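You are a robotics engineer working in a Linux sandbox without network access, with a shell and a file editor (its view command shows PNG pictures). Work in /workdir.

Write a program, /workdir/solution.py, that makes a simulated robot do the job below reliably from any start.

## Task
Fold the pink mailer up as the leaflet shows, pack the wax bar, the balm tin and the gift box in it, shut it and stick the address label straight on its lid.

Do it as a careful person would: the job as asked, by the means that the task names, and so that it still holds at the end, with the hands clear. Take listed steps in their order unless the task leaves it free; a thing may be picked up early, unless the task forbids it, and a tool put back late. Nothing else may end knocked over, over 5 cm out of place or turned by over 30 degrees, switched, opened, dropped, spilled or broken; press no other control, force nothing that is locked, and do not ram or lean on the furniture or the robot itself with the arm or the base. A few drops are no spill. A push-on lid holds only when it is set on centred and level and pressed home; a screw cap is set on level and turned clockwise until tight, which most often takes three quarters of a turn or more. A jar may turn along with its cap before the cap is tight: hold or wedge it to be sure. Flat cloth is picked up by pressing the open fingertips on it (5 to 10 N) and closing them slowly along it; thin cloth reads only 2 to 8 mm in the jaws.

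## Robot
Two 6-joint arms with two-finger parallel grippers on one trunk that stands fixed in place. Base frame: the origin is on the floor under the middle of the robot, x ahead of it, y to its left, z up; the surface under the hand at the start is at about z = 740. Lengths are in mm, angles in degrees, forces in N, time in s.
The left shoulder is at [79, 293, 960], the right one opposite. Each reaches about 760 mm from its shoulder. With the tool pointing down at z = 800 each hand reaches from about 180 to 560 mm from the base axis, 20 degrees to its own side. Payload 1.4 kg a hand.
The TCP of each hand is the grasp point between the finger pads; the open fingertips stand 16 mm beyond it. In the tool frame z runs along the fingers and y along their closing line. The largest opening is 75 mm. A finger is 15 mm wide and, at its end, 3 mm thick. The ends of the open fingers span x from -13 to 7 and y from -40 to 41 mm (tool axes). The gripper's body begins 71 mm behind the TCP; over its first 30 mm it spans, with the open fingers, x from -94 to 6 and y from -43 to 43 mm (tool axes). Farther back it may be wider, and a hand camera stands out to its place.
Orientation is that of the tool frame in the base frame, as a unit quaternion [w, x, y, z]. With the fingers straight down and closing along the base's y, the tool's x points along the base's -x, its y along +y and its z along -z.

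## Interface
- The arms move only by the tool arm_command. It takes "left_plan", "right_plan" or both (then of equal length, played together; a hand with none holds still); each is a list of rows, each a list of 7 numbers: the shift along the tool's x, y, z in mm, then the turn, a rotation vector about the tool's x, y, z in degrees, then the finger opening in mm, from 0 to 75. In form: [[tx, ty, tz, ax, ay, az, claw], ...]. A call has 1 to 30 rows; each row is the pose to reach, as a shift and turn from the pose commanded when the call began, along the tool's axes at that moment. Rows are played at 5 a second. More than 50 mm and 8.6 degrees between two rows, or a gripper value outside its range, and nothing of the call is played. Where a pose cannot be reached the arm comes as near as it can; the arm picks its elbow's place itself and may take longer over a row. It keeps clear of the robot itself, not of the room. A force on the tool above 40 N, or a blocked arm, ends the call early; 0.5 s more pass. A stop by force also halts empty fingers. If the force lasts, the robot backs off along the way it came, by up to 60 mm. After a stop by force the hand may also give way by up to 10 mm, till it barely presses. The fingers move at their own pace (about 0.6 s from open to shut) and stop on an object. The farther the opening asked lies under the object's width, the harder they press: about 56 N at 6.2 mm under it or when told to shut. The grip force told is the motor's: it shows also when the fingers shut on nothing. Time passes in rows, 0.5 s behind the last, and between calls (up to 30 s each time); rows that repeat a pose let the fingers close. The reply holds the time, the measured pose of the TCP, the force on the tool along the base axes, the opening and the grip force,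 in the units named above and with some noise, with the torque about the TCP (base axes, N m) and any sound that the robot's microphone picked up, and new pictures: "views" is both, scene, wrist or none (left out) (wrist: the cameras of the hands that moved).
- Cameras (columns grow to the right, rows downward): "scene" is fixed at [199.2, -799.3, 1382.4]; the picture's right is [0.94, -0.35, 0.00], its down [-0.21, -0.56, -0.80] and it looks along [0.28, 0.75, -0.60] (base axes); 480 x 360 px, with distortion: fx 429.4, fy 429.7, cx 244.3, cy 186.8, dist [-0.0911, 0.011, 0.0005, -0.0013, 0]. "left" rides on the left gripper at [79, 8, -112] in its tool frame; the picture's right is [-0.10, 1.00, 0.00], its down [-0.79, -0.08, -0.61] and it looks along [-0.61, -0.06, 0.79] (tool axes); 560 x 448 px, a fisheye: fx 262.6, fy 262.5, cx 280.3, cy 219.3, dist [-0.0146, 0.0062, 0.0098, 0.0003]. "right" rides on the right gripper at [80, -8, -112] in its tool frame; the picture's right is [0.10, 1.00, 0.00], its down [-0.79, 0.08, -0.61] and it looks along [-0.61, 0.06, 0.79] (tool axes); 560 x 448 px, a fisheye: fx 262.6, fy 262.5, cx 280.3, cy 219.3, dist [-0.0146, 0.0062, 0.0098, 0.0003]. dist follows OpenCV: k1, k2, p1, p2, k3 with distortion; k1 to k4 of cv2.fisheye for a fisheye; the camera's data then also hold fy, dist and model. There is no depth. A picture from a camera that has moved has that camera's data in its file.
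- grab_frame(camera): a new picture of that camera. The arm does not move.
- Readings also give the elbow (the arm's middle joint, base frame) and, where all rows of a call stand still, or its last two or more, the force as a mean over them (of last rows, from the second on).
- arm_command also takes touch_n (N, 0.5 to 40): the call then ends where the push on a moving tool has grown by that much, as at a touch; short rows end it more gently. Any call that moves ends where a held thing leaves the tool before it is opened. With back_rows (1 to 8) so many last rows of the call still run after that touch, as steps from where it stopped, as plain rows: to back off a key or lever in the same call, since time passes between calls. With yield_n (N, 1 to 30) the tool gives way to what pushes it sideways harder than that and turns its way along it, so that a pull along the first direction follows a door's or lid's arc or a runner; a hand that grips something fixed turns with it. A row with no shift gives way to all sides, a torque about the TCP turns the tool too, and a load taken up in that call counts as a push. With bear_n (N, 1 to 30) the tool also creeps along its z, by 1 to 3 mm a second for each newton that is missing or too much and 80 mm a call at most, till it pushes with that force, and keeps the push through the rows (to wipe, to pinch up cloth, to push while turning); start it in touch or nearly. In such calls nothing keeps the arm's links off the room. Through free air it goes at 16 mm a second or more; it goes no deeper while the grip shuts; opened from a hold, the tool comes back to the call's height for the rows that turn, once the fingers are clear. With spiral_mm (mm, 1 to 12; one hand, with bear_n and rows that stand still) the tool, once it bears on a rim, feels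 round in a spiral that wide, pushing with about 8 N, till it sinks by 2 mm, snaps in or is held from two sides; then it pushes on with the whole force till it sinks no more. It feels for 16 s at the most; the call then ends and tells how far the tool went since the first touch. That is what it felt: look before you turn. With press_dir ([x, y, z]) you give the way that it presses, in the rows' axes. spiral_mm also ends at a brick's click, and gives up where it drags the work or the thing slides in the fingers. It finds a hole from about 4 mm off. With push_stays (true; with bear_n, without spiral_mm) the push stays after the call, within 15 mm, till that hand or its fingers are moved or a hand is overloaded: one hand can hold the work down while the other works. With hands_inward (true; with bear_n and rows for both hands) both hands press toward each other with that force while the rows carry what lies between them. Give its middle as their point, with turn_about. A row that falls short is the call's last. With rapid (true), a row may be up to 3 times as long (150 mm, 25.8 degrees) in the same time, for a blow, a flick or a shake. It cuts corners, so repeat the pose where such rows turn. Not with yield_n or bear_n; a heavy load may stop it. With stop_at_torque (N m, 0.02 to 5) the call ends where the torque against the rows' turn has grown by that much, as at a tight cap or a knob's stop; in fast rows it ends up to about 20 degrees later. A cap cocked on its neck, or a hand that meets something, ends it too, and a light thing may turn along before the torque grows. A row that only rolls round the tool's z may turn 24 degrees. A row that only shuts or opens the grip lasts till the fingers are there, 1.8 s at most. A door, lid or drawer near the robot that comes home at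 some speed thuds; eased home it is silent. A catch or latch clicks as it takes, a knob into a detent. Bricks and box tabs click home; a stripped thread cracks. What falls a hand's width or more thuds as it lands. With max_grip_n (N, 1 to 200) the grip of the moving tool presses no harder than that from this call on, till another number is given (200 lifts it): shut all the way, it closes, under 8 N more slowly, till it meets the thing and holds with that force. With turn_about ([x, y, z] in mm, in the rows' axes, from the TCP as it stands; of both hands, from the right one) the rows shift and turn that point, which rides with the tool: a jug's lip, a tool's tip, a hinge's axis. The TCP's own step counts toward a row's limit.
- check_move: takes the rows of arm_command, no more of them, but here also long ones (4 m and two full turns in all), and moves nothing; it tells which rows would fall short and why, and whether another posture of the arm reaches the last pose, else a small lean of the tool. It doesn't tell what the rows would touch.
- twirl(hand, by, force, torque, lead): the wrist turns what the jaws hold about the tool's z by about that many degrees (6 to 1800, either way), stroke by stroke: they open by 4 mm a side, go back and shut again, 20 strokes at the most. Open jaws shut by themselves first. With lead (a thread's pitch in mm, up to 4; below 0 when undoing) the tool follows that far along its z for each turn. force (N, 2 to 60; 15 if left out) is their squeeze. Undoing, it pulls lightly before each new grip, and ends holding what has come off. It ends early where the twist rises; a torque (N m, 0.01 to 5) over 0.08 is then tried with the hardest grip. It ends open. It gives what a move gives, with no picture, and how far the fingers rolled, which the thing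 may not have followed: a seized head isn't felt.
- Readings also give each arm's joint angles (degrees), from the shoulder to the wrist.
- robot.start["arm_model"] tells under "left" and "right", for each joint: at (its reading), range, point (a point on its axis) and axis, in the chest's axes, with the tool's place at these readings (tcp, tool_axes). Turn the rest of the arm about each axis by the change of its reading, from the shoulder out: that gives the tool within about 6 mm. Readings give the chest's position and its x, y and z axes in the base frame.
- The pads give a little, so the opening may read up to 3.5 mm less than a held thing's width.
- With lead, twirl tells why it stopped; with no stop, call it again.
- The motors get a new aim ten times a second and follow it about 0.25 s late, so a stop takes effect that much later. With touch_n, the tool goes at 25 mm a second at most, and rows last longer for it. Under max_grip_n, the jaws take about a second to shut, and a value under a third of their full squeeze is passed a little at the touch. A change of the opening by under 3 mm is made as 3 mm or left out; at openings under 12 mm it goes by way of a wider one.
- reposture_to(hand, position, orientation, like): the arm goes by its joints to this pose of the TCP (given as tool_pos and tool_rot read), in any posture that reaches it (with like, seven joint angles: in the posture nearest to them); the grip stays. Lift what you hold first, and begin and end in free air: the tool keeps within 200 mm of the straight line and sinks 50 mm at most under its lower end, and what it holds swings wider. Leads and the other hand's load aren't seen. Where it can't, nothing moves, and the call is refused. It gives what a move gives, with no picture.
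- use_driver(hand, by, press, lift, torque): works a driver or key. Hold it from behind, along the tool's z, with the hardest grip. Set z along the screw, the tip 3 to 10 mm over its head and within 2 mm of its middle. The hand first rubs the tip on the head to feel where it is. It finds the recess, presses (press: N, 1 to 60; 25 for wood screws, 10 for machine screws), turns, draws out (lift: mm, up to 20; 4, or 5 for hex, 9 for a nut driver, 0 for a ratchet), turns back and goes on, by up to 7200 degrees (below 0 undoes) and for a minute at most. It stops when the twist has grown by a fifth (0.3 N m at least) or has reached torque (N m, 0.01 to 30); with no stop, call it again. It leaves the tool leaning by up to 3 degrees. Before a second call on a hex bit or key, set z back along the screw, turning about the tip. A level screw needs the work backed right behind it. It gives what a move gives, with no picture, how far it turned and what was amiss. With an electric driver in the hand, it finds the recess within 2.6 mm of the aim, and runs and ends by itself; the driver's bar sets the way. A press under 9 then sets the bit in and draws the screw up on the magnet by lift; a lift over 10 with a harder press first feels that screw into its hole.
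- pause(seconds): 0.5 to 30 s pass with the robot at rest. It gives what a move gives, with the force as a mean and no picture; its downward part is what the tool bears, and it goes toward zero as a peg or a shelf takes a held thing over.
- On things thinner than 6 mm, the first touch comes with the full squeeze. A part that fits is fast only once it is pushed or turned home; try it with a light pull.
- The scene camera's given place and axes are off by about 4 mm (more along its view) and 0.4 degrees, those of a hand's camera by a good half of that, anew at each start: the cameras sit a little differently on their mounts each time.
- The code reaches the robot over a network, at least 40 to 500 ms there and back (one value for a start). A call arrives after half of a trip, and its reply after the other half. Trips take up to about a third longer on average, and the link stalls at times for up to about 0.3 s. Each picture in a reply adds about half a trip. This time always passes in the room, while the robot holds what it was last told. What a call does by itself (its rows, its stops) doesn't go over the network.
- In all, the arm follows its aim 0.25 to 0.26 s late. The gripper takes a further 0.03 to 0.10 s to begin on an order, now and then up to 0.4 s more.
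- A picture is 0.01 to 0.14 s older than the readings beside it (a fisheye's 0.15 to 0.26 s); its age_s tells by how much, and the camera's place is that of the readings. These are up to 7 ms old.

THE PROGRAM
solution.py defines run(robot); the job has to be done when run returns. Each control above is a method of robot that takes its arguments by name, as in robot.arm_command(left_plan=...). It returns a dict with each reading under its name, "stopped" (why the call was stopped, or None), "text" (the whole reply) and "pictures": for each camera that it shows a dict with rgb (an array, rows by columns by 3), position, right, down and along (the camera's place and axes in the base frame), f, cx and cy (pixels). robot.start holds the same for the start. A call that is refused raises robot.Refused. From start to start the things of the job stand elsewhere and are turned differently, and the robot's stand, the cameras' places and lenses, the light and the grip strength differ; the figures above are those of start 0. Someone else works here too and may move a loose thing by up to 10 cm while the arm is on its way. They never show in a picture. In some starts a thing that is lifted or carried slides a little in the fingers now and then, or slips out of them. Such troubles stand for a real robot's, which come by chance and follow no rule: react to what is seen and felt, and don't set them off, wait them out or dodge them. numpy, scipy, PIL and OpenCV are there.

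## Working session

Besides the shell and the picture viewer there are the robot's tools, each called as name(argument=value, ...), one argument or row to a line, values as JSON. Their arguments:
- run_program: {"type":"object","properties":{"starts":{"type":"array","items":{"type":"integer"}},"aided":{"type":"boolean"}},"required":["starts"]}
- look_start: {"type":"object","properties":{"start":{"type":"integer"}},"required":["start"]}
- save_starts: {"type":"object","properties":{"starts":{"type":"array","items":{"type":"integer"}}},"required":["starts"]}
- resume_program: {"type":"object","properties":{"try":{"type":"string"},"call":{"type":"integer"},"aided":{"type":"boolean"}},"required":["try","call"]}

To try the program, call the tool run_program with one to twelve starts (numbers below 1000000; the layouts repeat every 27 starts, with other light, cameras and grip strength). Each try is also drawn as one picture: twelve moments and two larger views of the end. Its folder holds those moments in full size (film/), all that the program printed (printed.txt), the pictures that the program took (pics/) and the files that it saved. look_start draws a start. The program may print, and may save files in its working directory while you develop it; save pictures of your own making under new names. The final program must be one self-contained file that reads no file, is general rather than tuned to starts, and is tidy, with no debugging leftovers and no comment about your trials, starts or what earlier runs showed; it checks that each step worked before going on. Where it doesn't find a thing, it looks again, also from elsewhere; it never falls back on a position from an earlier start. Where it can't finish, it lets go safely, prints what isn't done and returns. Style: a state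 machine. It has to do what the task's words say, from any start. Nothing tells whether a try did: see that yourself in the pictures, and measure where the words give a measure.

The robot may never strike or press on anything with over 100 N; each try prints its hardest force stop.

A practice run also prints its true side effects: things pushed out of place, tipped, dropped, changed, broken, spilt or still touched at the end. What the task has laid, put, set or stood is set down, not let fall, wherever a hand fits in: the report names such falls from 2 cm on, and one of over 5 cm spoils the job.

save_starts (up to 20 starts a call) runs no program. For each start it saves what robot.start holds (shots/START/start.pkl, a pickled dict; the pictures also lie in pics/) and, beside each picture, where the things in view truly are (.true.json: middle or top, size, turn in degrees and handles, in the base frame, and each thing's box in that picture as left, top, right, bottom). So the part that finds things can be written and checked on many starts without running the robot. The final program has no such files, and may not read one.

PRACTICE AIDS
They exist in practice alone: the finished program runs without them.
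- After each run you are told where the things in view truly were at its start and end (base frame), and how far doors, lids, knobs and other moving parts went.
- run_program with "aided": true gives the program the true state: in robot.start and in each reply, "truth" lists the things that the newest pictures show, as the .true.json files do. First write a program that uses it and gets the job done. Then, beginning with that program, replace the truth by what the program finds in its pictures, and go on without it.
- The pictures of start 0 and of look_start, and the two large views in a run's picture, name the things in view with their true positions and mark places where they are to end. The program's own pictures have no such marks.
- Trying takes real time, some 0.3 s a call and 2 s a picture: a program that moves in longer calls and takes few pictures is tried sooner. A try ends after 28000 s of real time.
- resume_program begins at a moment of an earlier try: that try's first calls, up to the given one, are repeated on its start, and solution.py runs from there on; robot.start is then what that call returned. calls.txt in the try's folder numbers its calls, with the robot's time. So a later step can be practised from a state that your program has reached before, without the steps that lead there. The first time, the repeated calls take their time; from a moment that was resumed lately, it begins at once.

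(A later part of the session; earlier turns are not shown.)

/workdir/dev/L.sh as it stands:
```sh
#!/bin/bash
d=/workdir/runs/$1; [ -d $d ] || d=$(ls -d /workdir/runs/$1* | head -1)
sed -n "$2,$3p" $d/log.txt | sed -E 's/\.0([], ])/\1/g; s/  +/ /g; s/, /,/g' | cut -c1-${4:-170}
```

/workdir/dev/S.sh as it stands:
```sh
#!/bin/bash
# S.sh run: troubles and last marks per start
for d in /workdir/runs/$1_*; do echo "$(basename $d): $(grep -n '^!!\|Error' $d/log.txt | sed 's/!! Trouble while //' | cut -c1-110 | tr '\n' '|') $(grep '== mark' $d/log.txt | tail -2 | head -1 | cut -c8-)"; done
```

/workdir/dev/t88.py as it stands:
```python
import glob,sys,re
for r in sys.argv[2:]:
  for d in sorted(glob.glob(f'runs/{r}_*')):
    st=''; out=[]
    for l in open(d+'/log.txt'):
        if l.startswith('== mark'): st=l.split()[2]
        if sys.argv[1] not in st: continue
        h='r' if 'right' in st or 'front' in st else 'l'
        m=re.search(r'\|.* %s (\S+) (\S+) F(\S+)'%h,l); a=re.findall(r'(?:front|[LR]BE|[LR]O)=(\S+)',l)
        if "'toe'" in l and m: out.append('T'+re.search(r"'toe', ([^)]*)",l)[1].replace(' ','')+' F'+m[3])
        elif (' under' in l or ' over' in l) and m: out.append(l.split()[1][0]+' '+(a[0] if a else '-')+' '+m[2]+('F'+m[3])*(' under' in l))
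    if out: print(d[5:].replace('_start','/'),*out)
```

run_program(
  starts=[281,284,270,271,272,274,275,277,286,295],
  aided=true,
)

```text
start 281: the program ran to its end; ended at 1298 s after 579 calls; force stops 0; side effects: none; picture: runs/133_start281/film.png
truly, at the start (base frame, mm): pink mailer middle [441.0, -55.0, 741.0], turned -81.0 degrees; wax bar middle [502.0, 283.0, 753.0], turned -89.0 degrees; pink mailer inside top [445.0, -55.0, 743.0], turned -81.0 degrees; balm tin middle [414.0, 278.0, 753.0], turned -78.0 degrees; gift box middle [590.0, 289.0, 753.0], turned -82.0 degrees; address label middle [507.0, -346.0, 815.0], turned -84.0 degrees; pink mailer front wall middle [354.0, -69.0, 741.0], turned to 0.0 degrees (shut 90.0, open 0.0); pink mailer right front ear middle [373.0, -183.0, 741.0], turned to -0.0 degrees (shut 90.0, open 0.0); pink mailer left front ear middle [337.0, 45.0, 741.0], turned to -0.0 degrees (shut 90.0, open 0.0); pink mailer right outer wall middle [461.0, -180.0, 741.0], turned to -0.0 degrees (shut 90.0, open 0.0); pink mailer left outer wall middle [421.0, 69.0, 741.0], turned to -0.0 degrees (shut 90.0, open 0.0); pink mailer right wall top middle [467.0, -215.0, 741.0], turned to 0.0 degrees (shut 90.0, open 0.0); pink mailer left wall top middle [416.0, 105.0, 741.0], turned to 0.0 degrees (shut 90.0, open 0.0); pink mailer back wall middle [529.0, -41.0, 741.0], turned to -0.0 degrees (shut 90.0, open 0.0); pink mailer right inner wall middle [472.0, -250.0, 741.0], turned to 0.0 degrees (shut 90.0, open 0.0); pink mailer left inner wall middle [410.0, 139.0, 741.0], turned to 0.0 degrees (shut 90.0, open 0.0)
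truly, at the end (base frame, mm): address label middle [419.0, -27.0, 806.0], turned -92.0 degrees; pink mailer right wall top middle [414.0, -93.0, 807.0], turned to 90.3 degrees (shut 90.0, open 0.0); pink mailer left wall top middle [420.0, 87.0, 807.0], turned to 89.8 degrees (shut 90.0, open 0.0); pink mailer right lid wing middle [415.0, -85.0, 780.0], turned to 89.1 degrees (shut 90.0, open 0.0); pink mailer right outer wall middle [413.0, -97.0, 774.0], turned to 89.6 degrees (shut 90.0, open 0.0); pink mailer left lid wing middle [421.0, 79.0, 780.0], turned to 89.1 degrees (shut 90.0, open 0.0); pink mailer left outer wall middle [420.0, 90.0, 774.0], turned to 89.6 degrees (shut 90.0, open 0.0); pink mailer right inner wall middle [414.0, -89.0, 774.0], turned to 89.1 degrees (shut 90.0, open 0.0); pink mailer left inner wall middle [420.0, 83.0, 775.0], turned to 89.5 degrees (shut 90.0, open 0.0); pink mailer lid middle [417.0, -3.0, 804.0], turned to 91.3 degrees (shut 90.0, open 0.0); pink mailer front wall middle [360.0, -1.0, 774.0], turned to 89.3 degrees (shut 90.0, open 0.0); order tray middle [502.0, 283.0, 744.0], turned -86.0 degrees; label feeder middle [545.0, -342.0, 777.0], turned -84.0 degrees
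truly, parts that move: pink mailer front wall turns from 90 (shut) to 0 (open) degrees: 0 at the start, 0 to 147.1 on the way, 89.3 at the end; pink mailer right front ear turns from 90 (shut) to 0 (open) degrees: -0 at the start, -27.9 to 140.3 on the way, 89.5 at the end; pink mailer left front ear turns from 90 (shut) to 0 (open) degrees: -0 at the start, -27.9 to 124.9 on the way, 89.5 at the end; pink mailer right outer wall turns from 90 (shut) to 0 (open) degrees: -0 at the start, -0 to 95 on the way, 89.6 at the end; pink mailer left outer wall turns from 90 (shut) to 0 (open) degrees: -0 at the start, -0 to 96.1 on the way, 89.6 at the end; pink mailer right wall top turns from 90 (shut) to 0 (open) degrees: 0 at the start, 0 to 98.7 on the way, 90.3 at the end; pink mailer left wall top turns from 90 (shut) to 0 (open) degrees: 0 at the start, 0 to 92.5 on the way, 89.8 at the end; pink mailer back wall turns from 90 (shut) to 0 (open) degrees: -0 at the start, -0 to 91.2 on the way, 91.1 at the end

start 284: the program ran to its end; ended at 1389 s after 537 calls; force stops 0; side effects: none; picture: runs/133_start284/film.png
truly, at the start (base frame, mm): pink mailer middle [312.0, -18.0, 741.0], turned -73.0 degrees; wax bar middle [434.0, 287.0, 753.0], turned -92.0 degrees; pink mailer inside top [316.0, -17.0, 743.0], turned -73.0 degrees; balm tin middle [346.0, 286.0, 753.0], turned -81.0 degrees; gift box middle [522.0, 289.0, 753.0], turned -85.0 degrees; address label middle [431.0, -332.0, 815.0], turned -113.0 degrees; pink mailer front wall middle [227.0, -44.0, 741.0], turned to 0.0 degrees (shut 90.0, open 0.0); pink mailer right front ear middle [261.0, -153.0, 741.0], turned to -0.0 degrees (shut 90.0, open 0.0); pink mailer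 right outer wall middle [348.0, -139.0, 741.0], turned to -0.0 degrees (shut 90.0, open 0.0); pink mailer left front ear middle [196.0, 67.0, 741.0], turned to -0.0 degrees (shut 90.0, open 0.0); pink mailer back wall middle [398.0, 7.0, 741.0], turned to -0.0 degrees (shut 90.0, open 0.0); pink mailer right wall top middle [358.0, -173.0, 741.0], turned to 0.0 degrees (shut 90.0, open 0.0); pink mailer left outer wall middle [277.0, 103.0, 741.0], turned to -0.0 degrees (shut 90.0, open 0.0); pink mailer right back ear middle [429.0, -104.0, 741.0], turned to 0.0 degrees (shut 90.0, open 0.0); pink mailer right inner wall middle [368.0, -207.0, 741.0], turned to 0.0 degrees (shut 90.0, open 0.0); pink mailer left wall top middle [266.0, 137.0, 741.0], turned to 0.0 degrees (shut 90.0, open 0.0)
truly, at the end (base frame, mm): address label middle [428.0, -37.0, 806.0], turned -92.0 degrees; pink mailer left wall top middle [430.0, 74.0, 807.0], turned to 90.2 degrees (shut 90.0, open 0.0); pink mailer right wall top middle [424.0, -106.0, 806.0], turned to 93.2 degrees (shut 90.0, open 0.0); pink mailer left lid wing middle [431.0, 66.0, 780.0], turned to 89.1 degrees (shut 90.0, open 0.0); pink mailer left outer wall middle [430.0, 77.0, 774.0], turned to 89.6 degrees (shut 90.0, open 0.0); pink mailer right outer wall middle [424.0, -110.0, 774.0], turned to 89.6 degrees (shut 90.0, open 0.0); pink mailer right lid wing middle [426.0, -99.0, 780.0], turned to 89.4 degrees (shut 90.0, open 0.0); pink mailer left inner wall middle [430.0, 70.0, 775.0], turned to 89.2 degrees (shut 90.0, open 0.0); pink mailer right inner wall middle [424.0, -103.0, 774.0], turned to 86.1 degrees (shut 90.0, open 0.0); pink mailer lid middle [427.0, -16.0, 804.0], turned to 91.3 degrees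 (shut 90.0, open 0.0); pink mailer front wall middle [370.0, -15.0, 774.0], turned to 89.3 degrees (shut 90.0, open 0.0); order tray middle [434.0, 290.0, 744.0], turned -90.0 degrees; label feeder middle [466.0, -347.0, 777.0], turned -113.0 degrees; mailer leaflet middle [760.0, -69.0, 873.0], turned -87.0 degrees
truly, parts that move: pink mailer front wall turns from 90 (shut) to 0 (open) degrees: 0 at the start, 0 to 147 on the way, 89.3 at the end; pink mailer right front ear turns from 90 (shut) to 0 (open) degrees: -0 at the start, -27.9 to 142.7 on the way, 89.5 at the end; pink mailer right outer wall turns from 90 (shut) to 0 (open) degrees: -0 at the start, -0 to 95.2 on the way, 89.6 at the end; pink mailer left front ear turns from 90 (shut) to 0 (open) degrees: -0 at the start, -27.9 to 144.2 on the way, 89.5 at the end; pink mailer back wall turns from 90 (shut) to 0 (open) degrees: -0 at the start, -0 to 91.2 on the way, 91.1 at the end; pink mailer right wall top turns from 90 (shut) to 0 (open) degrees: 0 at the start, 0 to 98.9 on the way, 93.2 at the end; pink mailer left outer wall turns from 90 (shut) to 0 (open) degrees: -0 at the start, -0 to 95.1 on the way, 89.6 at the end; pink mailer right back ear turns from 90 (shut) to 0 (open) degrees: 0 at the start, 0 to 143.9 on the way, 89.5 at the end

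start 270: the program ran to its end; ended at 1471 s after 648 calls; force stops 0; side effects: none; picture: runs/133_start270/film.png
truly, at the start (base frame, mm): pink mailer middle [362.0, -96.0, 741.0], turned -73.0 degrees; wax bar middle [435.0, 245.0, 753.0], turned -79.0 degrees; pink mailer inside top [366.0, -95.0, 743.0], turned -73.0 degrees; balm tin middle [350.0, 224.0, 753.0], turned -68.0 degrees; gift box middle [521.0, 266.0, 753.0], turned -72.0 degrees; address label middle [431.0, -420.0, 815.0], turned -54.0 degrees; pink mailer front wall middle [277.0, -123.0, 741.0], turned to 0.0 degrees (shut 90.0, open 0.0); pink mailer right front ear middle [313.0, -232.0, 741.0], turned to -0.0 degrees (shut 90.0, open 0.0); pink mailer left inner wall middle [303.0, 92.0, 741.0], turned to 0.0 degrees (shut 90.0, open 0.0); pink mailer left wall top middle [313.0, 58.0, 741.0], turned to 0.0 degrees (shut 90.0, open 0.0); pink mailer right outer wall middle [400.0, -216.0, 741.0], turned to -0.0 degrees (shut 90.0, open 0.0); pink mailer left outer wall middle [324.0, 24.0, 741.0], turned to -0.0 degrees (shut 90.0, open 0.0); pink mailer left front ear middle [244.0, -13.0, 741.0], turned to -0.0 degrees (shut 90.0, open 0.0); pink mailer right wall top middle [410.0, -251.0, 741.0], turned to 0.0 degrees (shut 90.0, open 0.0); pink mailer back wall middle [447.0, -70.0, 741.0], turned to -0.0 degrees (shut 90.0, open 0.0); pink mailer right inner wall middle [421.0, -284.0, 741.0], turned to 0.0 degrees (shut 90.0, open 0.0)
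truly, at the end (base frame, mm): address label middle [428.0, -41.0, 806.0], turned -89.0 degrees; pink mailer left wall top middle [420.0, 75.0, 807.0], turned to 88.7 degrees (shut 90.0, open 0.0); pink mailer right wall top middle [423.0, -106.0, 807.0], turned to 89.5 degrees (shut 90.0, open 0.0); pink mailer left lid wing middle [422.0, 67.0, 780.0], turned to 89.1 degrees (shut 90.0, open 0.0); pink mailer left outer wall middle [420.0, 78.0, 774.0], turned to 89.6 degrees (shut 90.0, open 0.0); pink mailer right outer wall middle [423.0, -109.0, 774.0], turned to 89.6 degrees (shut 90.0, open 0.0); pink mailer right lid wing middle [424.0, -98.0, 780.0], turned to 89.1 degrees (shut 90.0, open 0.0); pink mailer left inner wall middle [420.0, 71.0, 775.0], turned to 90.6 degrees (shut 90.0, open 0.0); pink mailer right inner wall middle [423.0, -102.0, 775.0], turned to 89.8 degrees (shut 90.0, open 0.0); pink mailer lid middle [422.0, -15.0, 804.0], turned to 91.3 degrees (shut 90.0, open 0.0); order tray middle [435.0, 245.0, 744.0], turned -76.0 degrees; pink mailer front wall middle [365.0, -16.0, 774.0], turned to 89.3 degrees (shut 90.0, open 0.0); label feeder middle [461.0, -397.0, 777.0], turned -54.0 degrees
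truly, parts that move: pink mailer front wall turns from 90 (shut) to 0 (open) degrees: 0 at the start, 0 to 146.3 on the way, 89.3 at the end; pink mailer right front ear turns from 90 (shut) to 0 (open) degrees: -0 at the start, -27 to 141.7 on the way, 89.5 at the end; pink mailer left inner wall turns from 90 (shut) to 0 (open) degrees: 0 at the start, 0 to 110 on the way, 90.6 at the end; pink mailer left wall top turns from 90 (shut) to 0 (open) degrees: 0 at the start, 0 to 99.1 on the way, 88.7 at the end; pink mailer right outer wall turns from 90 (shut) to 0 (open) degrees: -0 at the start, -0 to 95.4 on the way, 89.6 at the end; pink mailer left outer wall turns from 90 (shut) to 0 (open) degrees: -0 at the start, -0 to 95.1 on the way, 89.6 at the end; pink mailer left front ear turns from 90 (shut) to 0 (open) degrees: -0 at the start, -27 to 147.7 on the way, 89.5 at the end; pink mailer right wall top turns from 90 (shut) to 0 (open) degrees: 0 at the start, 0 to 98 on the way, 89.5 at the end

start 271: the program ran to its end; ended at 1404 s after 522 calls; force stops 0; side effects: none; picture: runs/133_start271/film.png
truly, at the start (base frame, mm): pink mailer middle [430.0, -45.0, 741.0], turned -74.0 degrees; wax bar middle [477.0, 277.0, 753.0], turned -96.0 degrees; pink mailer inside top [434.0, -44.0, 743.0], turned -74.0 degrees; balm tin middle [389.0, 282.0, 753.0], turned -85.0 degrees; gift box middle [565.0, 272.0, 753.0], turned -89.0 degrees; address label middle [472.0, -365.0, 815.0], turned -92.0 degrees; pink mailer left inner wall middle [376.0, 144.0, 741.0], turned to 0.0 degrees (shut 90.0, open 0.0); pink mailer left wall top middle [386.0, 110.0, 741.0], turned to 0.0 degrees (shut 90.0, open 0.0); pink mailer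 left outer wall middle [396.0, 76.0, 741.0], turned to -0.0 degrees (shut 90.0, open 0.0); pink mailer left front ear middle [314.0, 42.0, 741.0], turned to -0.0 degrees (shut 90.0, open 0.0); order tray middle [477.0, 277.0, 744.0], turned -93.0 degrees; pink mailer left back ear middle [483.0, 89.0, 741.0], turned to 0.0 degrees (shut 90.0, open 0.0); pink mailer left lid wing middle [571.0, 105.0, 741.0], turned to 0.0 degrees (shut 90.0, open 0.0); label feeder middle [510.0, -366.0, 777.0], turned -92.0 degrees; pink mailer front wall middle [344.0, -69.0, 741.0], turned to 0.0 degrees (shut 90.0, open 0.0); pink mailer back wall middle [516.0, -21.0, 741.0], turned to -0.0 degrees (shut 90.0, open 0.0)
truly, at the end (base frame, mm): address label middle [417.0, -31.0, 806.0], turned -93.0 degrees; pink mailer left wall top middle [419.0, 83.0, 806.0], turned to 90.5 degrees (shut 90.0, open 0.0); pink mailer right wall top middle [410.0, -97.0, 806.0], turned to 91.2 degrees (shut 90.0, open 0.0); pink mailer left lid wing middle [419.0, 75.0, 780.0], turned to 89.1 degrees (shut 90.0, open 0.0); pink mailer left outer wall middle [419.0, 87.0, 774.0], turned to 89.6 degrees (shut 90.0, open 0.0); pink mailer left inner wall middle [418.0, 80.0, 774.0], turned to 88.9 degrees (shut 90.0, open 0.0); pink mailer right outer wall middle [410.0, -100.0, 774.0], turned to 89.6 degrees (shut 90.0, open 0.0); pink mailer right lid wing middle [412.0, -89.0, 780.0], turned to 89.4 degrees (shut 90.0, open 0.0); pink mailer right inner wall middle [411.0, -93.0, 774.0], turned to 88.2 degrees (shut 90.0, open 0.0); pink mailer lid middle [415.0, -7.0, 804.0], turned to 91.3 degrees (shut 90.0, open 0.0); pink mailer front wall middle [358.0, -4.0, 774.0], turned to 89.3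 degrees (shut 90.0, open 0.0); order tray middle [477.0, 277.0, 744.0], turned -93.0 degrees; label feeder middle [510.0, -366.0, 777.0], turned -92.0 degrees
truly, parts that move: pink mailer left inner wall turns from 90 (shut) to 0 (open) degrees: 0 at the start, 0 to 108.9 on the way, 88.9 at the end; pink mailer left wall top turns from 90 (shut) to 0 (open) degrees: 0 at the start, 0 to 98.2 on the way, 90.5 at the end; pink mailer left outer wall turns from 90 (shut) to 0 (open) degrees: -0 at the start, -0 to 95 on the way, 89.6 at the end; pink mailer left front ear turns from 90 (shut) to 0 (open) degrees: -0 at the start, -27.9 to 146.7 on the way, 89.5 at the end; pink mailer left back ear turns from 90 (shut) to 0 (open) degrees: 0 at the start, 0 to 143.8 on the way, 89.5 at the end; pink mailer left lid wing turns from 90 (shut) to 0 (open) degrees: 0 at the start, -1.6 to 150.6 on the way, 89.1 at the end; pink mailer front wall turns from 90 (shut) to 0 (open) degrees: 0 at the start, 0 to 147.1 on the way, 89.3 at the end; pink mailer back wall turns from 90 (shut) to 0 (open) degrees: -0 at the start, -0 to 91.2 on the way, 91.1 at the end

start 272: the program ran to its end; ended at 1494 s after 549 calls; force stops 1, the hardest at 40 N; side effects: none; picture: runs/133_start272/film.png
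truly, at the start (base frame, mm): pink mailer middle [358.0, -97.0, 741.0], turned -100.0 degrees; wax bar middle [405.0, 232.0, 753.0], turned -88.0 degrees; pink mailer inside top [362.0, -98.0, 743.0], turned -100.0 degrees; balm tin middle [318.0, 224.0, 753.0], turned -77.0 degrees; gift box middle [493.0, 240.0, 753.0], turned -81.0 degrees; address label middle [403.0, -415.0, 815.0], turned -79.0 degrees; pink mailer right outer wall middle [336.0, -221.0, 741.0], turned to -0.0 degrees (shut 90.0, open 0.0); pink mailer right wall top middle [330.0, -257.0, 741.0], turned to 0.0 degrees (shut 90.0, open 0.0); pink mailer left inner wall middle [391.0, 97.0, 741.0], turned to 0.0 degrees (shut 90.0, open 0.0); pink mailer right back ear middle [424.0, -225.0, 741.0], turned to 0.0 degrees (shut 90.0, open 0.0); pink mailer left front ear middle [291.0, 31.0, 741.0], turned to -0.0 degrees (shut 90.0, open 0.0); pink mailer left wall top middle [385.0, 62.0, 741.0], turned to 0.0 degrees (shut 90.0, open 0.0); pink mailer right front ear middle [252.0, -195.0, 741.0], turned to -0.0 degrees (shut 90.0, open 0.0); pink mailer left outer wall middle [379.0, 27.0, 741.0], turned to -0.0 degrees (shut 90.0, open 0.0); pink mailer right inner wall middle [324.0, -291.0, 741.0], turned to 0.0 degrees (shut 90.0, open 0.0); pink mailer back wall middle [445.0, -112.0, 741.0], turned to -0.0 degrees (shut 90.0, open 0.0)
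truly, at the end (base frame, mm): address label middle [425.0, -19.0, 806.0], turned -75.0 degrees; pink mailer left wall top middle [391.0, 93.0, 807.0], turned to 88.6 degrees (shut 90.0, open 0.0); pink mailer right wall top middle [438.0, -81.0, 807.0], turned to 89.2 degrees (shut 90.0, open 0.0); pink mailer left lid wing middle [394.0, 85.0, 780.0], turned to 89.4 degrees (shut 90.0, open 0.0); pink mailer right outer wall middle [439.0, -84.0, 774.0], turned to 89.6 degrees (shut 90.0, open 0.0); pink mailer right lid wing middle [438.0, -73.0, 780.0], turned to 89.1 degrees (shut 90.0, open 0.0); pink mailer left outer wall middle [390.0, 96.0, 774.0], turned to 89.6 degrees (shut 90.0, open 0.0); pink mailer left inner wall middle [392.0, 89.0, 775.0], turned to 90.8 degrees (shut 90.0, open 0.0); pink mailer right inner wall middle [437.0, -78.0, 775.0], turned to 90.2 degrees (shut 90.0, open 0.0); pink mailer lid middle [415.0, 6.0, 804.0], turned to 91.4 degrees (shut 90.0, open 0.0); order tray middle [405.0, 232.0, 744.0], turned -85.0 degrees; pink mailer front wall middle [360.0, -9.0, 774.0], turned to 89.3 degrees (shut 90.0, open 0.0); label feeder middle [440.0, -408.0, 777.0], turned -79.0 degrees; mailer leaflet middle [785.0, -92.0, 873.0], turned -84.0 degrees
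truly, parts that move: pink mailer right outer wall turns from 90 (shut) to 0 (open) degrees: -0 at the start, -0 to 95.6 on the way, 89.6 at the end; pink mailer right wall top turns from 90 (shut) to 0 (open) degrees: 0 at the start, 0 to 97.8 on the way, 89.2 at the end; pink mailer left inner wall turns from 90 (shut) to 0 (open) degrees: 0 at the start, 0 to 108.7 on the way, 90.8 at the end; pink mailer right back ear turns from 90 (shut) to 0 (open) degrees: 0 at the start, 0 to 139.5 on the way, 89.5 at the end; pink mailer left front ear turns from 90 (shut) to 0 (open) degrees: -0 at the start, -26 to 150.1 on the way, 89.5 at the end; pink mailer left wall top turns from 90 (shut) to 0 (open) degrees: 0 at the start, 0 to 98.2 on the way, 88.6 at the end; pink mailer right front ear turns from 90 (shut) to 0 (open) degrees: -0 at the start, -26 to 141.5 on the way, 89.5 at the end; pink mailer left outer wall turns from 90 (shut) to 0 (open) degrees: -0 at the start, -0 to 95.1 on the way, 89.6 at the end

start 274: the program ran to its end; ended at 1404 s after 578 calls; force stops 2, the hardest at 40 N; side effects: none; picture: runs/133_start274/film.png
truly, at the start (base frame, mm): pink mailer middle [452.0, -150.0, 741.0], turned -86.0 degrees; wax bar middle [523.0, 169.0, 753.0], turned -98.0 degrees; pink mailer inside top [456.0, -150.0, 743.0], turned -86.0 degrees; balm tin middle [436.0, 177.0, 753.0], turned -87.0 degrees; gift box middle [611.0, 162.0, 753.0], turned -91.0 degrees; address label middle [502.0, -453.0, 815.0], turned -115.0 degrees; pink mailer front wall middle [364.0, -156.0, 741.0], turned to 0.0 degrees (shut 90.0, open 0.0); pink mailer left front ear middle [358.0, -41.0, 741.0], turned to -0.0 degrees (shut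 90.0, open 0.0); pink mailer right front ear middle [372.0, -271.0, 741.0], turned to -0.0 degrees (shut 90.0, open 0.0); pink mailer left outer wall middle [444.0, -25.0, 741.0], turned to -0.0 degrees (shut 90.0, open 0.0); pink mailer right outer wall middle [460.0, -276.0, 741.0], turned to -0.0 degrees (shut 90.0, open 0.0); pink mailer left wall top middle [442.0, 11.0, 741.0], turned to 0.0 degrees (shut 90.0, open 0.0); pink mailer right wall top middle [462.0, -312.0, 741.0], turned to 0.0 degrees (shut 90.0, open 0.0); pink mailer left inner wall middle [440.0, 46.0, 741.0], turned to 0.0 degrees (shut 90.0, open 0.0); pink mailer back wall middle [541.0, -145.0, 741.0], turned to -0.0 degrees (shut 90.0, open 0.0); pink mailer left back ear middle [533.0, -30.0, 741.0], turned to 0.0 degrees (shut 90.0, open 0.0)
truly, at the end (base frame, mm): address label middle [422.0, -31.0, 806.0], turned -91.0 degrees; pink mailer left wall top middle [421.0, 81.0, 807.0], turned to 89.3 degrees (shut 90.0, open 0.0); pink mailer right wall top middle [419.0, -100.0, 807.0], turned to 89.1 degrees (shut 90.0, open 0.0); pink mailer left lid wing middle [422.0, 73.0, 780.0], turned to 89.1 degrees (shut 90.0, open 0.0); pink mailer left outer wall middle [421.0, 84.0, 774.0], turned to 89.6 degrees (shut 90.0, open 0.0); pink mailer right lid wing middle [421.0, -92.0, 780.0], turned to 89.1 degrees (shut 90.0, open 0.0); pink mailer right outer wall middle [419.0, -103.0, 774.0], turned to 89.6 degrees (shut 90.0, open 0.0); pink mailer left inner wall middle [421.0, 77.0, 775.0], turned to 90.1 degrees (shut 90.0, open 0.0); pink mailer right inner wall middle [419.0, -96.0, 775.0], turned to 90.2 degrees (shut 90.0, open 0.0); pink mailer lid middle [421.0, -10.0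, 804.0], turned to 91.3 degrees (shut 90.0, open 0.0); pink mailer front wall middle [363.0, -9.0, 774.0], turned to 89.3 degrees (shut 90.0, open 0.0); order tray middle [523.0, 169.0, 744.0], turned -95.0 degrees; label feeder middle [536.0, -468.0, 777.0], turned -115.0 degrees
truly, parts that move: pink mailer front wall turns from 90 (shut) to 0 (open) degrees: 0 at the start, 0 to 142.1 on the way, 89.3 at the end; pink mailer left front ear turns from 90 (shut) to 0 (open) degrees: -0 at the start, -14.9 to 147.8 on the way, 89.5 at the end; pink mailer right front ear turns from 90 (shut) to 0 (open) degrees: -0 at the start, -14.9 to 144.3 on the way, 89.5 at the end; pink mailer left outer wall turns from 90 (shut) to 0 (open) degrees: -0 at the start, -0 to 94.8 on the way, 89.6 at the end; pink mailer right outer wall turns from 90 (shut) to 0 (open) degrees: -0 at the start, -0 to 95.6 on the way, 89.6 at the end; pink mailer left wall top turns from 90 (shut) to 0 (open) degrees: 0 at the start, 0 to 94.2 on the way, 89.3 at the end; pink mailer right wall top turns from 90 (shut) to 0 (open) degrees: 0 at the start, 0 to 98.5 on the way, 89.1 at the end; pink mailer left inner wall turns from 90 (shut) to 0 (open) degrees: 0 at the start, 0 to 109 on the way, 90.1 at the end

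start 275: the program ran to its end; ended at 1313 s after 514 calls; force stops 0; side effects: none; picture: runs/133_start275/film.png
truly, at the start (base frame, mm): pink mailer middle [426.0, -121.0, 741.0], turned -109.0 degrees; wax bar middle [521.0, 218.0, 753.0], turned -119.0 degrees; pink mailer inside top [430.0, -123.0, 743.0], turned -109.0 degrees; balm tin middle [442.0, 256.0, 753.0], turned -108.0 degrees; gift box middle [601.0, 180.0, 753.0], turned -112.0 degrees; address label middle [473.0, -466.0, 815.0], turned -75.0 degrees; label feeder middle [510.0, -456.0, 777.0], turned -75.0 degrees; pink mailer right inner wall middle [363.0, -308.0, 741.0], turned to 0.0 degrees (shut 90.0, open 0.0); pink mailer right wall top middle [375.0, -275.0, 741.0], turned to 0.0 degrees (shut 90.0, open 0.0); pink mailer right outer wall middle [386.0, -241.0, 741.0], turned to -0.0 degrees (shut 90.0, open 0.0); pink mailer right back ear middle [473.0, -258.0, 741.0], turned to 0.0 degrees (shut 90.0, open 0.0); pink mailer right front ear middle [306.0, -203.0, 741.0], turned to -0.0 degrees (shut 90.0, open 0.0); orange t-shirt middle [661.0, -669.0, 770.0], its own corners (two of the hem, then the upper outer ends) [[673.0, -701.0, 749.0], [679.0, -675.0, 741.0], [748.0, -611.0, 741.0], [562.0, -696.0, 742.0]], the middle of its top edge [645.0, -626.0, 742.0], 22% lying open; pink mailer right lid wing middle [560.0, -278.0, 741.0], turned to 0.0 degrees (shut 90.0, open 0.0); order tray middle [521.0, 218.0, 744.0], turned -116.0 degrees
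truly, at the end (base frame, mm): address label middle [436.0, -52.0, 806.0], turned -90.0 degrees; pink mailer left wall top middle [434.0, 64.0, 807.0], turned to 89.4 degrees (shut 90.0, open 0.0); pink mailer right wall top middle [434.0, -116.0, 807.0], turned to 89.3 degrees (shut 90.0, open 0.0); pink mailer left lid wing middle [435.0, 56.0, 780.0], turned to 89.1 degrees (shut 90.0, open 0.0); pink mailer left outer wall middle [434.0, 67.0, 774.0], turned to 89.6 degrees (shut 90.0, open 0.0); pink mailer right outer wall middle [434.0, -120.0, 774.0], turned to 89.6 degrees (shut 90.0, open 0.0); pink mailer right lid wing middle [435.0, -108.0, 780.0], turned to 89.8 degrees (shut 90.0, open 0.0); pink mailer left inner wall middle [434.0, 60.0, 775.0], turned to 90.0 degrees (shut 90.0, open 0.0); pink mailer right inner wall middle [434.0, -113.0, 775.0], turned to 90.0 degrees (shut 90.0, open 0.0); pink mailer lid middle [434.0, -26.0, 804.0], turned to 91.3 degrees (shut 90.0, open 0.0); pink mailer front wall middle [377.0, -26.0, 774.0], turned to 89.3 degrees (shut 90.0, open 0.0); order tray middle [521.0, 218.0, 744.0], turned -116.0 degrees; label feeder middle [510.0, -456.0, 777.0], turned -75.0 degrees
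truly, parts that move: pink mailer right inner wall turns from 90 (shut) to 0 (open) degrees: 0 at the start, 0 to 107.5 on the way, 90 at the end; pink mailer right wall top turns from 90 (shut) to 0 (open) degrees: 0 at the start, 0 to 99.4 on the way, 89.3 at the end; pink mailer right outer wall turns from 90 (shut) to 0 (open) degrees: -0 at the start, -0 to 96 on the way, 89.6 at the end; pink mailer right back ear turns from 90 (shut) to 0 (open) degrees: 0 at the start, 0 to 143.5 on the way, 89.5 at the end; pink mailer right front ear turns from 90 (shut) to 0 (open) degrees: -0 at the start, -29.2 to 144.9 on the way, 89.5 at the end; pink mailer right lid wing turns from 90 (shut) to 0 (open) degrees: 0 at the start, -1.2 to 150.9 on the way, 89.8 at the end; pink mailer left front ear turns from 90 (shut) to 0 (open) degrees: -0 at the start, -29.2 to 155.6 on the way, 89.5 at the end; pink mailer left inner wall turns from 90 (shut) to 0 (open) degrees: 0 at the start, 0 to 104.9 on the way, 90 at the end

start 277: the program ran to its end; ended at 1289 s after 523 calls; force stops 0; side effects: none; picture: runs/133_start277/film.png
truly, at the start (base frame, mm): pink mailer middle [448.0, -64.0, 741.0], turned -74.0 degrees; wax bar middle [529.0, 263.0, 753.0], turned -89.0 degrees; pink mailer inside top [452.0, -63.0, 743.0], turned -74.0 degrees; balm tin middle [441.0, 256.0, 753.0], turned -78.0 degrees; gift box middle [617.0, 270.0, 753.0], turned -82.0 degrees; address label middle [515.0, -437.0, 815.0], turned -79.0 degrees; label feeder middle [552.0, -430.0, 777.0], turned -79.0 degrees; pink mailer right inner wall middle [501.0, -254.0, 741.0], turned to 0.0 degrees (shut 90.0, open 0.0); pink mailer right front ear middle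 [395.0, -199.0, 741.0], turned to -0.0 degrees (shut 90.0, open 0.0); orange t-shirt middle [661.0, -619.0, 770.0], its own corners (two of the hem, then the upper outer ends) [[673.0, -651.0, 749.0], [679.0, -625.0, 741.0], [748.0, -561.0, 741.0], [562.0, -646.0, 742.0]], the middle of its top edge [645.0, -576.0, 742.0], 22% lying open; pink mailer right wall top middle [492.0, -220.0, 741.0], turned to 0.0 degrees (shut 90.0, open 0.0); order tray middle [529.0, 263.0, 744.0], turned -86.0 degrees; pink mailer right outer wall middle [482.0, -186.0, 741.0], turned to -0.0 degrees (shut 90.0, open 0.0)
truly, at the end (base frame, mm): address label middle [437.0, -31.0, 806.0], turned -76.0 degrees; pink mailer right wall top middle [452.0, -97.0, 807.0], turned to 89.0 degrees (shut 90.0, open 0.0); pink mailer left wall top middle [407.0, 77.0, 806.0], turned to 90.5 degrees (shut 90.0, open 0.0); pink mailer right lid wing middle [452.0, -89.0, 780.0], turned to 89.6 degrees (shut 90.0, open 0.0); pink mailer right outer wall middle [453.0, -100.0, 774.0], turned to 89.6 degrees (shut 90.0, open 0.0); pink mailer left lid wing middle [410.0, 70.0, 780.0], turned to 89.1 degrees (shut 90.0, open 0.0); pink mailer left outer wall middle [406.0, 81.0, 774.0], turned to 89.6 degrees (shut 90.0, open 0.0); pink mailer right inner wall middle [451.0, -93.0, 775.0], turned to 90.4 degrees (shut 90.0, open 0.0); pink mailer left inner wall middle [408.0, 74.0, 774.0], turned to 88.9 degrees (shut 90.0, open 0.0); pink mailer lid middle [430.0, -10.0, 804.0], turned to 91.4 degrees (shut 90.0, open 0.0); pink mailer front wall middle [375.0, -24.0, 774.0], turned to 89.4 degrees (shut 90.0, open 0.0); order tray middle [529.0, 263.0, 744.0], turned -86.0 degrees; label feeder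 middle [552.0, -430.0, 777.0], turned -79.0 degrees; mailer leaflet middle [879.0, -85.0, 873.0], turned -90.0 degrees
truly, parts that move: pink mailer right inner wall turns from 90 (shut) to 0 (open) degrees: 0 at the start, 0 to 107 on the way, 90.4 at the end; pink mailer right front ear turns from 90 (shut) to 0 (open) degrees: -0 at the start, -29.5 to 143.3 on the way, 89.5 at the end; pink mailer right wall top turns from 90 (shut) to 0 (open) degrees: 0 at the start, 0 to 99.4 on the way, 89 at the end; pink mailer right outer wall turns from 90 (shut) to 0 (open) degrees: -0 at the start, -0 to 95.8 on the way, 89.6 at the end; pink mailer front wall turns from 90 (shut) to 0 (open) degrees: 0 at the start, 0 to 147.5 on the way, 89.4 at the end; pink mailer left front ear turns from 90 (shut) to 0 (open) degrees: -0 at the start, -29.5 to 150.6 on the way, 89.5 at the end; pink mailer left outer wall turns from 90 (shut) to 0 (open) degrees: -0 at the start, -0 to 95.5 on the way, 89.6 at the end; pink mailer right back ear turns from 90 (shut) to 0 (open) degrees: 0 at the start, 0 to 143.6 on the way, 89.5 at the end

start 286: the program ran to its end; ended at 225 s after 132 calls; force stops 0; side effects: none; picture: runs/133_start286/film.png
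truly, at the start (base frame, mm): pink mailer middle [462.0, -56.0, 741.0], turned -70.0 degrees; wax bar middle [532.0, 314.0, 753.0], turned -95.0 degrees; pink mailer inside top [466.0, -55.0, 743.0], turned -70.0 degrees; balm tin middle [444.0, 316.0, 753.0], turned -84.0 degrees; gift box middle [620.0, 311.0, 753.0], turned -88.0 degrees; address label middle [535.0, -400.0, 815.0], turned -69.0 degrees; pink mailer front wall middle [379.0, -87.0, 741.0], turned to 0.0 degrees (shut 90.0, open 0.0); pink mailer left inner wall middle [393.0, 128.0, 741.0], turned to 0.0 degrees (shut 90.0, open 0.0); pink mailer left wall top middle [406.0, 95.0, 741.0], turned to 0.0 degrees (shut 90.0, open 0.0); pink mailer left front ear middle [340.0, 21.0, 741.0], turned to -0.0 degrees (shut 90.0, open 0.0); pink mailer left outer wall middle [418.0, 62.0, 741.0], turned to -0.0 degrees (shut 90.0, open 0.0); pink mailer right front ear middle [421.0, -195.0, 741.0], turned to -0.0 degrees (shut 90.0, open 0.0); pink mailer right outer wall middle [506.0, -174.0, 741.0], turned to -0.0 degrees (shut 90.0, open 0.0); pink mailer left back ear middle [504.0, 82.0, 741.0], turned to 0.0 degrees (shut 90.0, open 0.0); pink mailer right wall top middle [519.0, -208.0, 741.0], turned to 0.0 degrees (shut 90.0, open 0.0); pink mailer back wall middle [546.0, -25.0, 741.0], turned to -0.0 degrees (shut 90.0, open 0.0)
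truly, at the end (base frame, mm): pink mailer middle [462.0, -56.0, 741.0], turned -70.0 degrees; wax bar middle [532.0, 314.0, 753.0], turned -95.0 degrees; pink mailer inside top [466.0, -55.0, 743.0], turned -70.0 degrees; balm tin middle [444.0, 316.0, 753.0], turned -84.0 degrees; gift box middle [620.0, 311.0, 753.0], turned -88.0 degrees; address label middle [535.0, -400.0, 815.0], turned -69.0 degrees; pink mailer right wall top middle [519.0, -208.0, 741.0], turned to 0.0 degrees (shut 90.0, open 0.0); pink mailer right outer wall middle [506.0, -174.0, 741.0], turned to -0.0 degrees (shut 90.0, open 0.0); pink mailer right inner wall middle [531.0, -241.0, 741.0], turned to 0.0 degrees (shut 90.0, open 0.0); pink mailer right front ear middle [421.0, -195.0, 741.0], turned to -0.0 degrees (shut 90.0, open 0.0); pink mailer left wall top middle [406.0, 95.0, 741.0], turned to 0.0 degrees (shut 90.0, open 0.0); pink mailer left inner wall middle [393.0, 128.0, 741.0], turned to 0.0 degrees (shut 90.0, open 0.0); pink mailer left outer wall middle [418.0, 62.0, 741.0], turned to -0.0 degrees (shut 90.0, open 0.0); pink mailer left front ear middle [340.0, 21.0, 741.0], turned to -0.0 degrees (shut 90.0, open 0.0); pink mailer right back ear middle [585.0, -133.0, 741.0], turned to 0.0 degrees (shut 90.0, open 0.0); pink mailer left back ear middle [504.0, 82.0, 741.0], turned to 0.0 degrees (shut 90.0, open 0.0)
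truly, parts that move: pink mailer front wall turns from 90 (shut) to 0 (open) degrees: 0 at the start, 0 to 0 on the way, 0 at the end; pink mailer left inner wall turns from 90 (shut) to 0 (open) degrees: 0 at the start, 0 to 0 on the way, 0 at the end; pink mailer left wall top turns from 90 (shut) to 0 (open) degrees: 0 at the start, 0 to 0 on the way, 0 at the end; pink mailer left front ear turns from 90 (shut) to 0 (open) degrees: -0 at the start, -0 to -0 on the way, -0 at the end; pink mailer left outer wall turns from 90 (shut) to 0 (open) degrees: -0 at the start, -0 to -0 on the way, -0 at the end; pink mailer right front ear turns from 90 (shut) to 0 (open) degrees: -0 at the start, -0 to -0 on the way, -0 at the end; pink mailer right outer wall turns from 90 (shut) to 0 (open) degrees: -0 at the start, -0 to -0 on the way, -0 at the end; pink mailer left back ear turns from 90 (shut) to 0 (open) degrees: 0 at the start, 0 to 0 on the way, 0 at the end

start 295: the program ran to its end; ended at 1234 s after 495 calls; force stops 1, the hardest at 40 N; side effects: none; picture: runs/133_start295/film.png
truly, at the start (base frame, mm): pink mailer middle [416.0, -2.0, 741.0], turned -96.0 degrees; wax bar middle [455.0, 336.0, 753.0], turned -116.0 degrees; pink mailer inside top [420.0, -3.0, 743.0], turned -96.0 degrees; balm tin middle [374.0, 371.0, 753.0], turned -105.0 degrees; gift box middle [536.0, 301.0, 753.0], turned -109.0 degrees; address label middle [476.0, -334.0, 815.0], turned -92.0 degrees; pink mailer right front ear middle [316.0, -106.0, 741.0], turned to -0.0 degrees (shut 90.0, open 0.0); pink mailer right outer wall middle [402.0, -127.0, 741.0], turned to -0.0 degrees (shut 90.0, open 0.0); pink mailer front wall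 middle [328.0, 8.0, 741.0], turned to 0.0 degrees (shut 90.0, open 0.0); pink mailer right wall top middle [398.0, -163.0, 741.0], turned to 0.0 degrees (shut 90.0, open 0.0); pink mailer right inner wall middle [394.0, -198.0, 741.0], turned to 0.0 degrees (shut 90.0, open 0.0); pink mailer right back ear middle [490.0, -126.0, 741.0], turned to 0.0 degrees (shut 90.0, open 0.0); pink mailer back wall middle [505.0, -12.0, 741.0], turned to -0.0 degrees (shut 90.0, open 0.0); pink mailer left front ear middle [342.0, 122.0, 741.0], turned to -0.0 degrees (shut 90.0, open 0.0); pink mailer left inner wall middle [438.0, 194.0, 741.0], turned to 0.0 degrees (shut 90.0, open 0.0); pink mailer left wall top middle [434.0, 159.0, 741.0], turned to 0.0 degrees (shut 90.0, open 0.0)
truly, at the end (base frame, mm): address label middle [410.0, -41.0, 806.0], turned -92.0 degrees; pink mailer left wall top middle [413.0, 72.0, 807.0], turned to 87.2 degrees (shut 90.0, open 0.0); pink mailer right wall top middle [410.0, -108.0, 807.0], turned to 89.8 degrees (shut 90.0, open 0.0); pink mailer left lid wing middle [414.0, 65.0, 780.0], turned to 89.1 degrees (shut 90.0, open 0.0); pink mailer left outer wall middle [413.0, 76.0, 774.0], turned to 89.6 degrees (shut 90.0, open 0.0); pink mailer right lid wing middle [411.0, -100.0, 780.0], turned to 89.9 degrees (shut 90.0, open 0.0); pink mailer right outer wall middle [410.0, -111.0, 774.0], turned to 89.6 degrees (shut 90.0, open 0.0); pink mailer left inner wall middle [413.0, 69.0, 775.0], turned to 92.1 degrees (shut 90.0, open 0.0); pink mailer right inner wall middle [410.0, -104.0, 775.0], turned to 89.6 degrees (shut 90.0, open 0.0); pink mailer lid middle [412.0, -18.0, 804.0], turned to 91.3 degrees (shut 90.0, open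 0.0); pink mailer front wall middle [355.0, -17.0, 774.0], turned to 89.3 degrees (shut 90.0, open 0.0); pink mailer back wall middle [467.0, -19.0, 774.0], turned to 91.1 degrees (shut 90.0, open 0.0); label feeder middle [514.0, -335.0, 777.0], turned -92.0 degrees; order tray middle [455.0, 336.0, 744.0], turned -113.0 degrees; orange t-shirt middle [611.0, -519.0, 770.0], its own corners (two of the hem, then the upper outer ends) [[623.0, -551.0, 749.0], [629.0, -525.0, 741.0], [698.0, -461.0, 741.0], [512.0, -546.0, 742.0]], the middle of its top edge [595.0, -476.0, 742.0], 22% lying open
truly, parts that move: pink mailer right front ear turns from 90 (shut) to 0 (open) degrees: -0 at the start, -27.9 to 141.4 on the way, 89.5 at the end; pink mailer right outer wall turns from 90 (shut) to 0 (open) degrees: -0 at the start, -0 to 95.4 on the way, 89.6 at the end; pink mailer front wall turns from 90 (shut) to 0 (open) degrees: 0 at the start, 0 to 147.1 on the way, 89.3 at the end; pink mailer right wall top turns from 90 (shut) to 0 (open) degrees: 0 at the start, 0 to 98.1 on the way, 89.8 at the end; pink mailer right inner wall turns from 90 (shut) to 0 (open) degrees: 0 at the start, 0 to 99.1 on the way, 89.6 at the end; pink mailer right back ear turns from 90 (shut) to 0 (open) degrees: 0 at the start, 0 to 141.6 on the way, 89.5 at the end; pink mailer back wall turns from 90 (shut) to 0 (open) degrees: -0 at the start, -0 to 91.2 on the way, 91.1 at the end; pink mailer left front ear turns from 90 (shut) to 0 (open) degrees: -0 at the start, -27.9 to 128.6 on the way, 89.5 at the end
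```

```bash
cd /workdir && r=$(ls runs | tail -1 | cut -c1-3); dev/S.sh $r; python3 dev/t88.py front $r; grep -H "would meet" runs/${r}_*/log.txt | sed 's/out of reach, approached as far as the arm can//' | cut -c6-150
```

```text
133_start270: 136:packing: the wax bar has been moved.|162:packing: the arm was stopped: stopped in row 10 (left hand): the held thing left the tool; the commanded p|  None 648 t 1470.4
133_start271:   None 522 t 1402.2
133_start272: 104:rolling the left wall: the arm was stopped: stopped in row 8 (right hand): the force on the tool passed it|  None 549 t 1492.9
133_start274: 16:raising the front wall: the arm was stopped: stopped in row 3 (left hand): the arm was blocked (hand on som|  None 578 t 1403.3
133_start275:   None 514 t 1312.4
133_start277:   None 523 t 1288.7
133_start281: 17:raising the front wall: the front has slipped off the finger.|28:raising the front wall: the front has slipped off the finger.|  None 579 t 1297.3
133_start284:   None 537 t 1388.1
133_start286: 4:finding the mailer: the pictures of the blank do not agree.|9:finding the mailer: the pictures of the blank do not agree.|14:finding the mailer: the pictures of the blank do not agree.|15:!! Not done: finding the mailer, and the steps after it.|  None 132 t 222.1
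133_start295:   None 495 t 1232.8
133/270 T-0.2,1.2,1.5 F(-8,-1,1) u 7.6 (-1,-5,-1)F(-10,-1,0) o 67.3 (1,-2,1)
133/271 T0.8,2.3,0.7 F(-8,0,0) u 10.1 (0,-6,-2)F(-8,0,-3) o 69.9 (1,-2,1)
133/272 T0.3,-1.3,1.2 F(-8,0,-2) u 13.1 (-8,-20,-10)F(-14,-5,3) o 64.6 (1,3,3)
133/274 T1.4,3.1,2.0 F(-9,-1,-1) u 14.7 (11,-6,4)F(-8,1,-2) o 67.1 (4,-6,1)
133/275 T0.4,1.7,0.4 F(-11,0,-2) u 8.2 (-1,-2,-1)F(-8,1,-2) o 72.4 (4,-1,4)
133/277 T1.0,2.0,-0.2 F(-9,-1,-1) u 8.6 (-1,-4,-2)F(-8,0,-3) o 71.3 (2,-2,2)
133/281 T0.4,0.2,0.4 F(-10,0,-1) u - (63,-3,53)F(0,1,0) T0.5,2.1,-0.1 F(-10,-1,-1) u - (68,-2,59)F(-1,0,0) T0.6,1.7,-0.1 F(-10,0,-1) u 48.6 (33,-1,23)F(-6,1,-1) o 66.1 (0,-8,-4)
133/284 T-0.0,0.8,0.1 F(-9,-1,-1) u 12.6 (5,-4,0)F(-7,0,-4) o 66.7 (0,-2,1)
133/295 T-0.8,-0.7,-0.9 F(-9,-1,-1) u 8.7 (3,-3,-1)F(-7,1,-1) o 68.8 (3,-1,3)
133_start281/log.txt:  ! 264 right hand : row 2 (row 2: the arm would meet the other arm; short by 3.0 mm and 0.0 degrees)
```

```bash
cd /workdir && dev/L.sh 133_start286 1 13 170 | grep -v "^$\|mark\|Trouble"; grep -h calibrated runs/13[03]_*/log.txt | awk '{print $2"/"$3}' | tr '\n' ' '; echo; dev/L.sh 133_start281 10 16 170; dev/L.sh 133_start274 12 20 190; dev/L.sh 133_start272 98 103 170; sed -n '/^def camera_over_blank/,/^def mount/p;/^def calibrate_arms/,/^# ---/p' src/30_mailer.py
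```

```text
blank [462. -56. 740.] 21 0.64
calibrated 15 1.03 [463.1 -56. 740. ] 20.57 [-169.2 52.6 0. 0. 0. 28.2]
blank [454. -44. 740.] 21 0.82
calibrated 14 0.82 [462.7 -56.9 740. ] 20.67 [-161.4 68.4 0. 0. 0. 30.5]
blank [458. -44. 740.] 21 0.66
calibrated 15 1.02 [462.9 -57.2 740. ] 20.52 [-168.8 75.2 0. 0. 0. 30.1]
18/1.08 18/1.2 18/1.18 18/1.2 18/0.97 18/0.82 17/1.01 17/1.15 18/0.93 18/0.98 18/0.88 18/1.25 18/1.13 18/1.09 18/1.1 18/1.02 18/1.26 18/1.22 15/1.03 14/0.82 15/1.02 18/1.04 
[54] seen (441,-52,9) [-1.1 1.5 -0. ] sh0.93 
 place [440. -26. 0. 18. 18.]
== mark raising_the_front_wall 54 t 88.7
[59] seen (440,-51,9) [-1.6 3.6 -0.4] sh0.95 
[64] ('toe',0.4,0.2,0.4) [442,-55,741] 9 0 | l (48,18,1) (-3,-2,-7) F(6,-2,23) w60 r (-93,-56,3) (-1,0,0) F(-10,0,-1) w61
[66] under | r (-31,-49,75) (63,-3,53) F(0,1,0) w60

== mark raising_the_front_wall 54 t 100.2
[59] seen (452,-146,4) [ 0.4 3.4 -0.1] sh0.97 
 ! 63 stopped in row 3 (left hand): the arm was blocked (hand on something outside); the commanded pose is now the measured one

!! Trouble while raising the front wall: the arm was stopped: stopped in row 3 (left hand): the arm was blocked (hand on something outside); the commanded pose is now the measured one.
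[72] seen (451,-146,4) [ 1.1 2.2 -0. ] sh1.00 
== mark raising_the_front_wall+ 72 t 133.8
== mark placing_the_blank+ 74 t 140.8
[77] seen (451,-147,4) [0.8 1. 0. ] sh0.99 
== mark rolling_the_left_wall 272 t 719.3
[276] upright front=86 LO=90 LT=7 LI=6 | l (30,88,121) (-1,-1,0) F(-1,2,1) w6
[277] rolled [414,-7,741] 1 0 LT=98 LI=42 | l (31,76,36) (0,-2,1) F(-2,0,3) w42
[279] squared LI=53 | l (31,72,18) (-3,-4,-2) F(3,0,25) w39
 ! 281 stopped in row 8 (right hand): the force on the tool passed its limit at 40 N (the readings are from after the stop); the commanded pose is now the measured one

def camera_over_blank(view, blank):
    """The camera's pose in the flat blank's frame, with a root of its information."""
    for reach in (36, 24, 12, 5, 3):
        points, along, outward = placed(blank, BLANK_EDGE)
        pixels, normals, found = pink_edges(view, points, along, outward, reach)
        local = apply(inverse(view.pose), points[found])

        def misses(six):
            return ((view.lens(apply(inverse(nudge(six)), local)) - pixels[found]) * normals[found]).sum(1)

        six, information = settle(misses, np.zeros(6), 0, [4, 4, 4, 1.5, 1.5, 1.5], reach / 5)
        view.pose = view.pose @ nudge(six)
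    if np.sum(np.abs(misses(six)) < 0.7) < 90:
        return None
    covariance = np.linalg.inv(information) + np.diag([0.4] * 3 + [0.1] * 3)**2
    return inverse(blank) @ view.pose, np.linalg.cholesky(np.linalg.inv(covariance)).T


def finger_edges(opening):
    """Edge samples of the fingers' outer sides, as the hand's camera sees them."""
    rows = [((5.8, 0, 15.2), Y, Z)] * 4 * int(opening < 2)
    for z in np.r_[11:-11:-3, -17:-43:-3]:
        y, slope = (5.28 - 0.18 * z, -0.18) if z > -13 else (2.3 - 0.42 * z, -0.42)
        rows += [((5.8, side * (y + opening / 2), z), (0, side * slope, 1), side * Y) for side in SIDES]
    return np.array(rows, float).transpose(1, 0, 2)


def mount_from_fingers(arm, views):
def calibrate_arms(arms, sights, mounts, blank):
    """Set the arms' errors from camera poses over the blank; gives its pose and the misfit."""
    mean = np.r_[Arm.ERROR_MEAN, Arm.ERROR_MEAN, 0, 0, 0]
    spread = np.r_[Arm.ERROR_SPREAD, Arm.ERROR_SPREAD, 50, 50, 20]
    columns = {arm: [np.array(column) for column in zip(*[(view.q, view.slack, *fit) for view, *fit in sights if view.arm is arm])]
               for arm in arms}

    def frame(x):
        return blank @ shift(x[-3], x[-2]) @ turn(Z, x[-1])

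    def misses(x):
        parts = []
        for arm, arm.errors in zip(arms, x[:-3].reshape(2, -1)):
            q, slack, cameras, roots = columns[arm]
            wide = difference(frame(x) @ cameras, arm.true_pose(q, slack) @ arm.true_mount)
            ahead = hand_pose((300, arm.side * 300, 880))       # here the fingertips are read truly
            parts += [(arm.errors[15:18] - mounts[arm]) / 0.5, (roots @ wide[..., None]).ravel(),
                      (arm.true_pose(arm.angles(ahead)) - ahead)[:3, 3] / (1, 2, 1.5)]
        return np.hstack(parts)

    fit = least_squares(lambda z: np.r_[misses(mean + spread * z), z], 0 * mean, loss="soft_l1", f_scale=4, max_nfev=15, ftol=1e-3)
    x = mean + spread * fit.x
    return frame(x), np.sqrt(np.mean(misses(x)**2))
```

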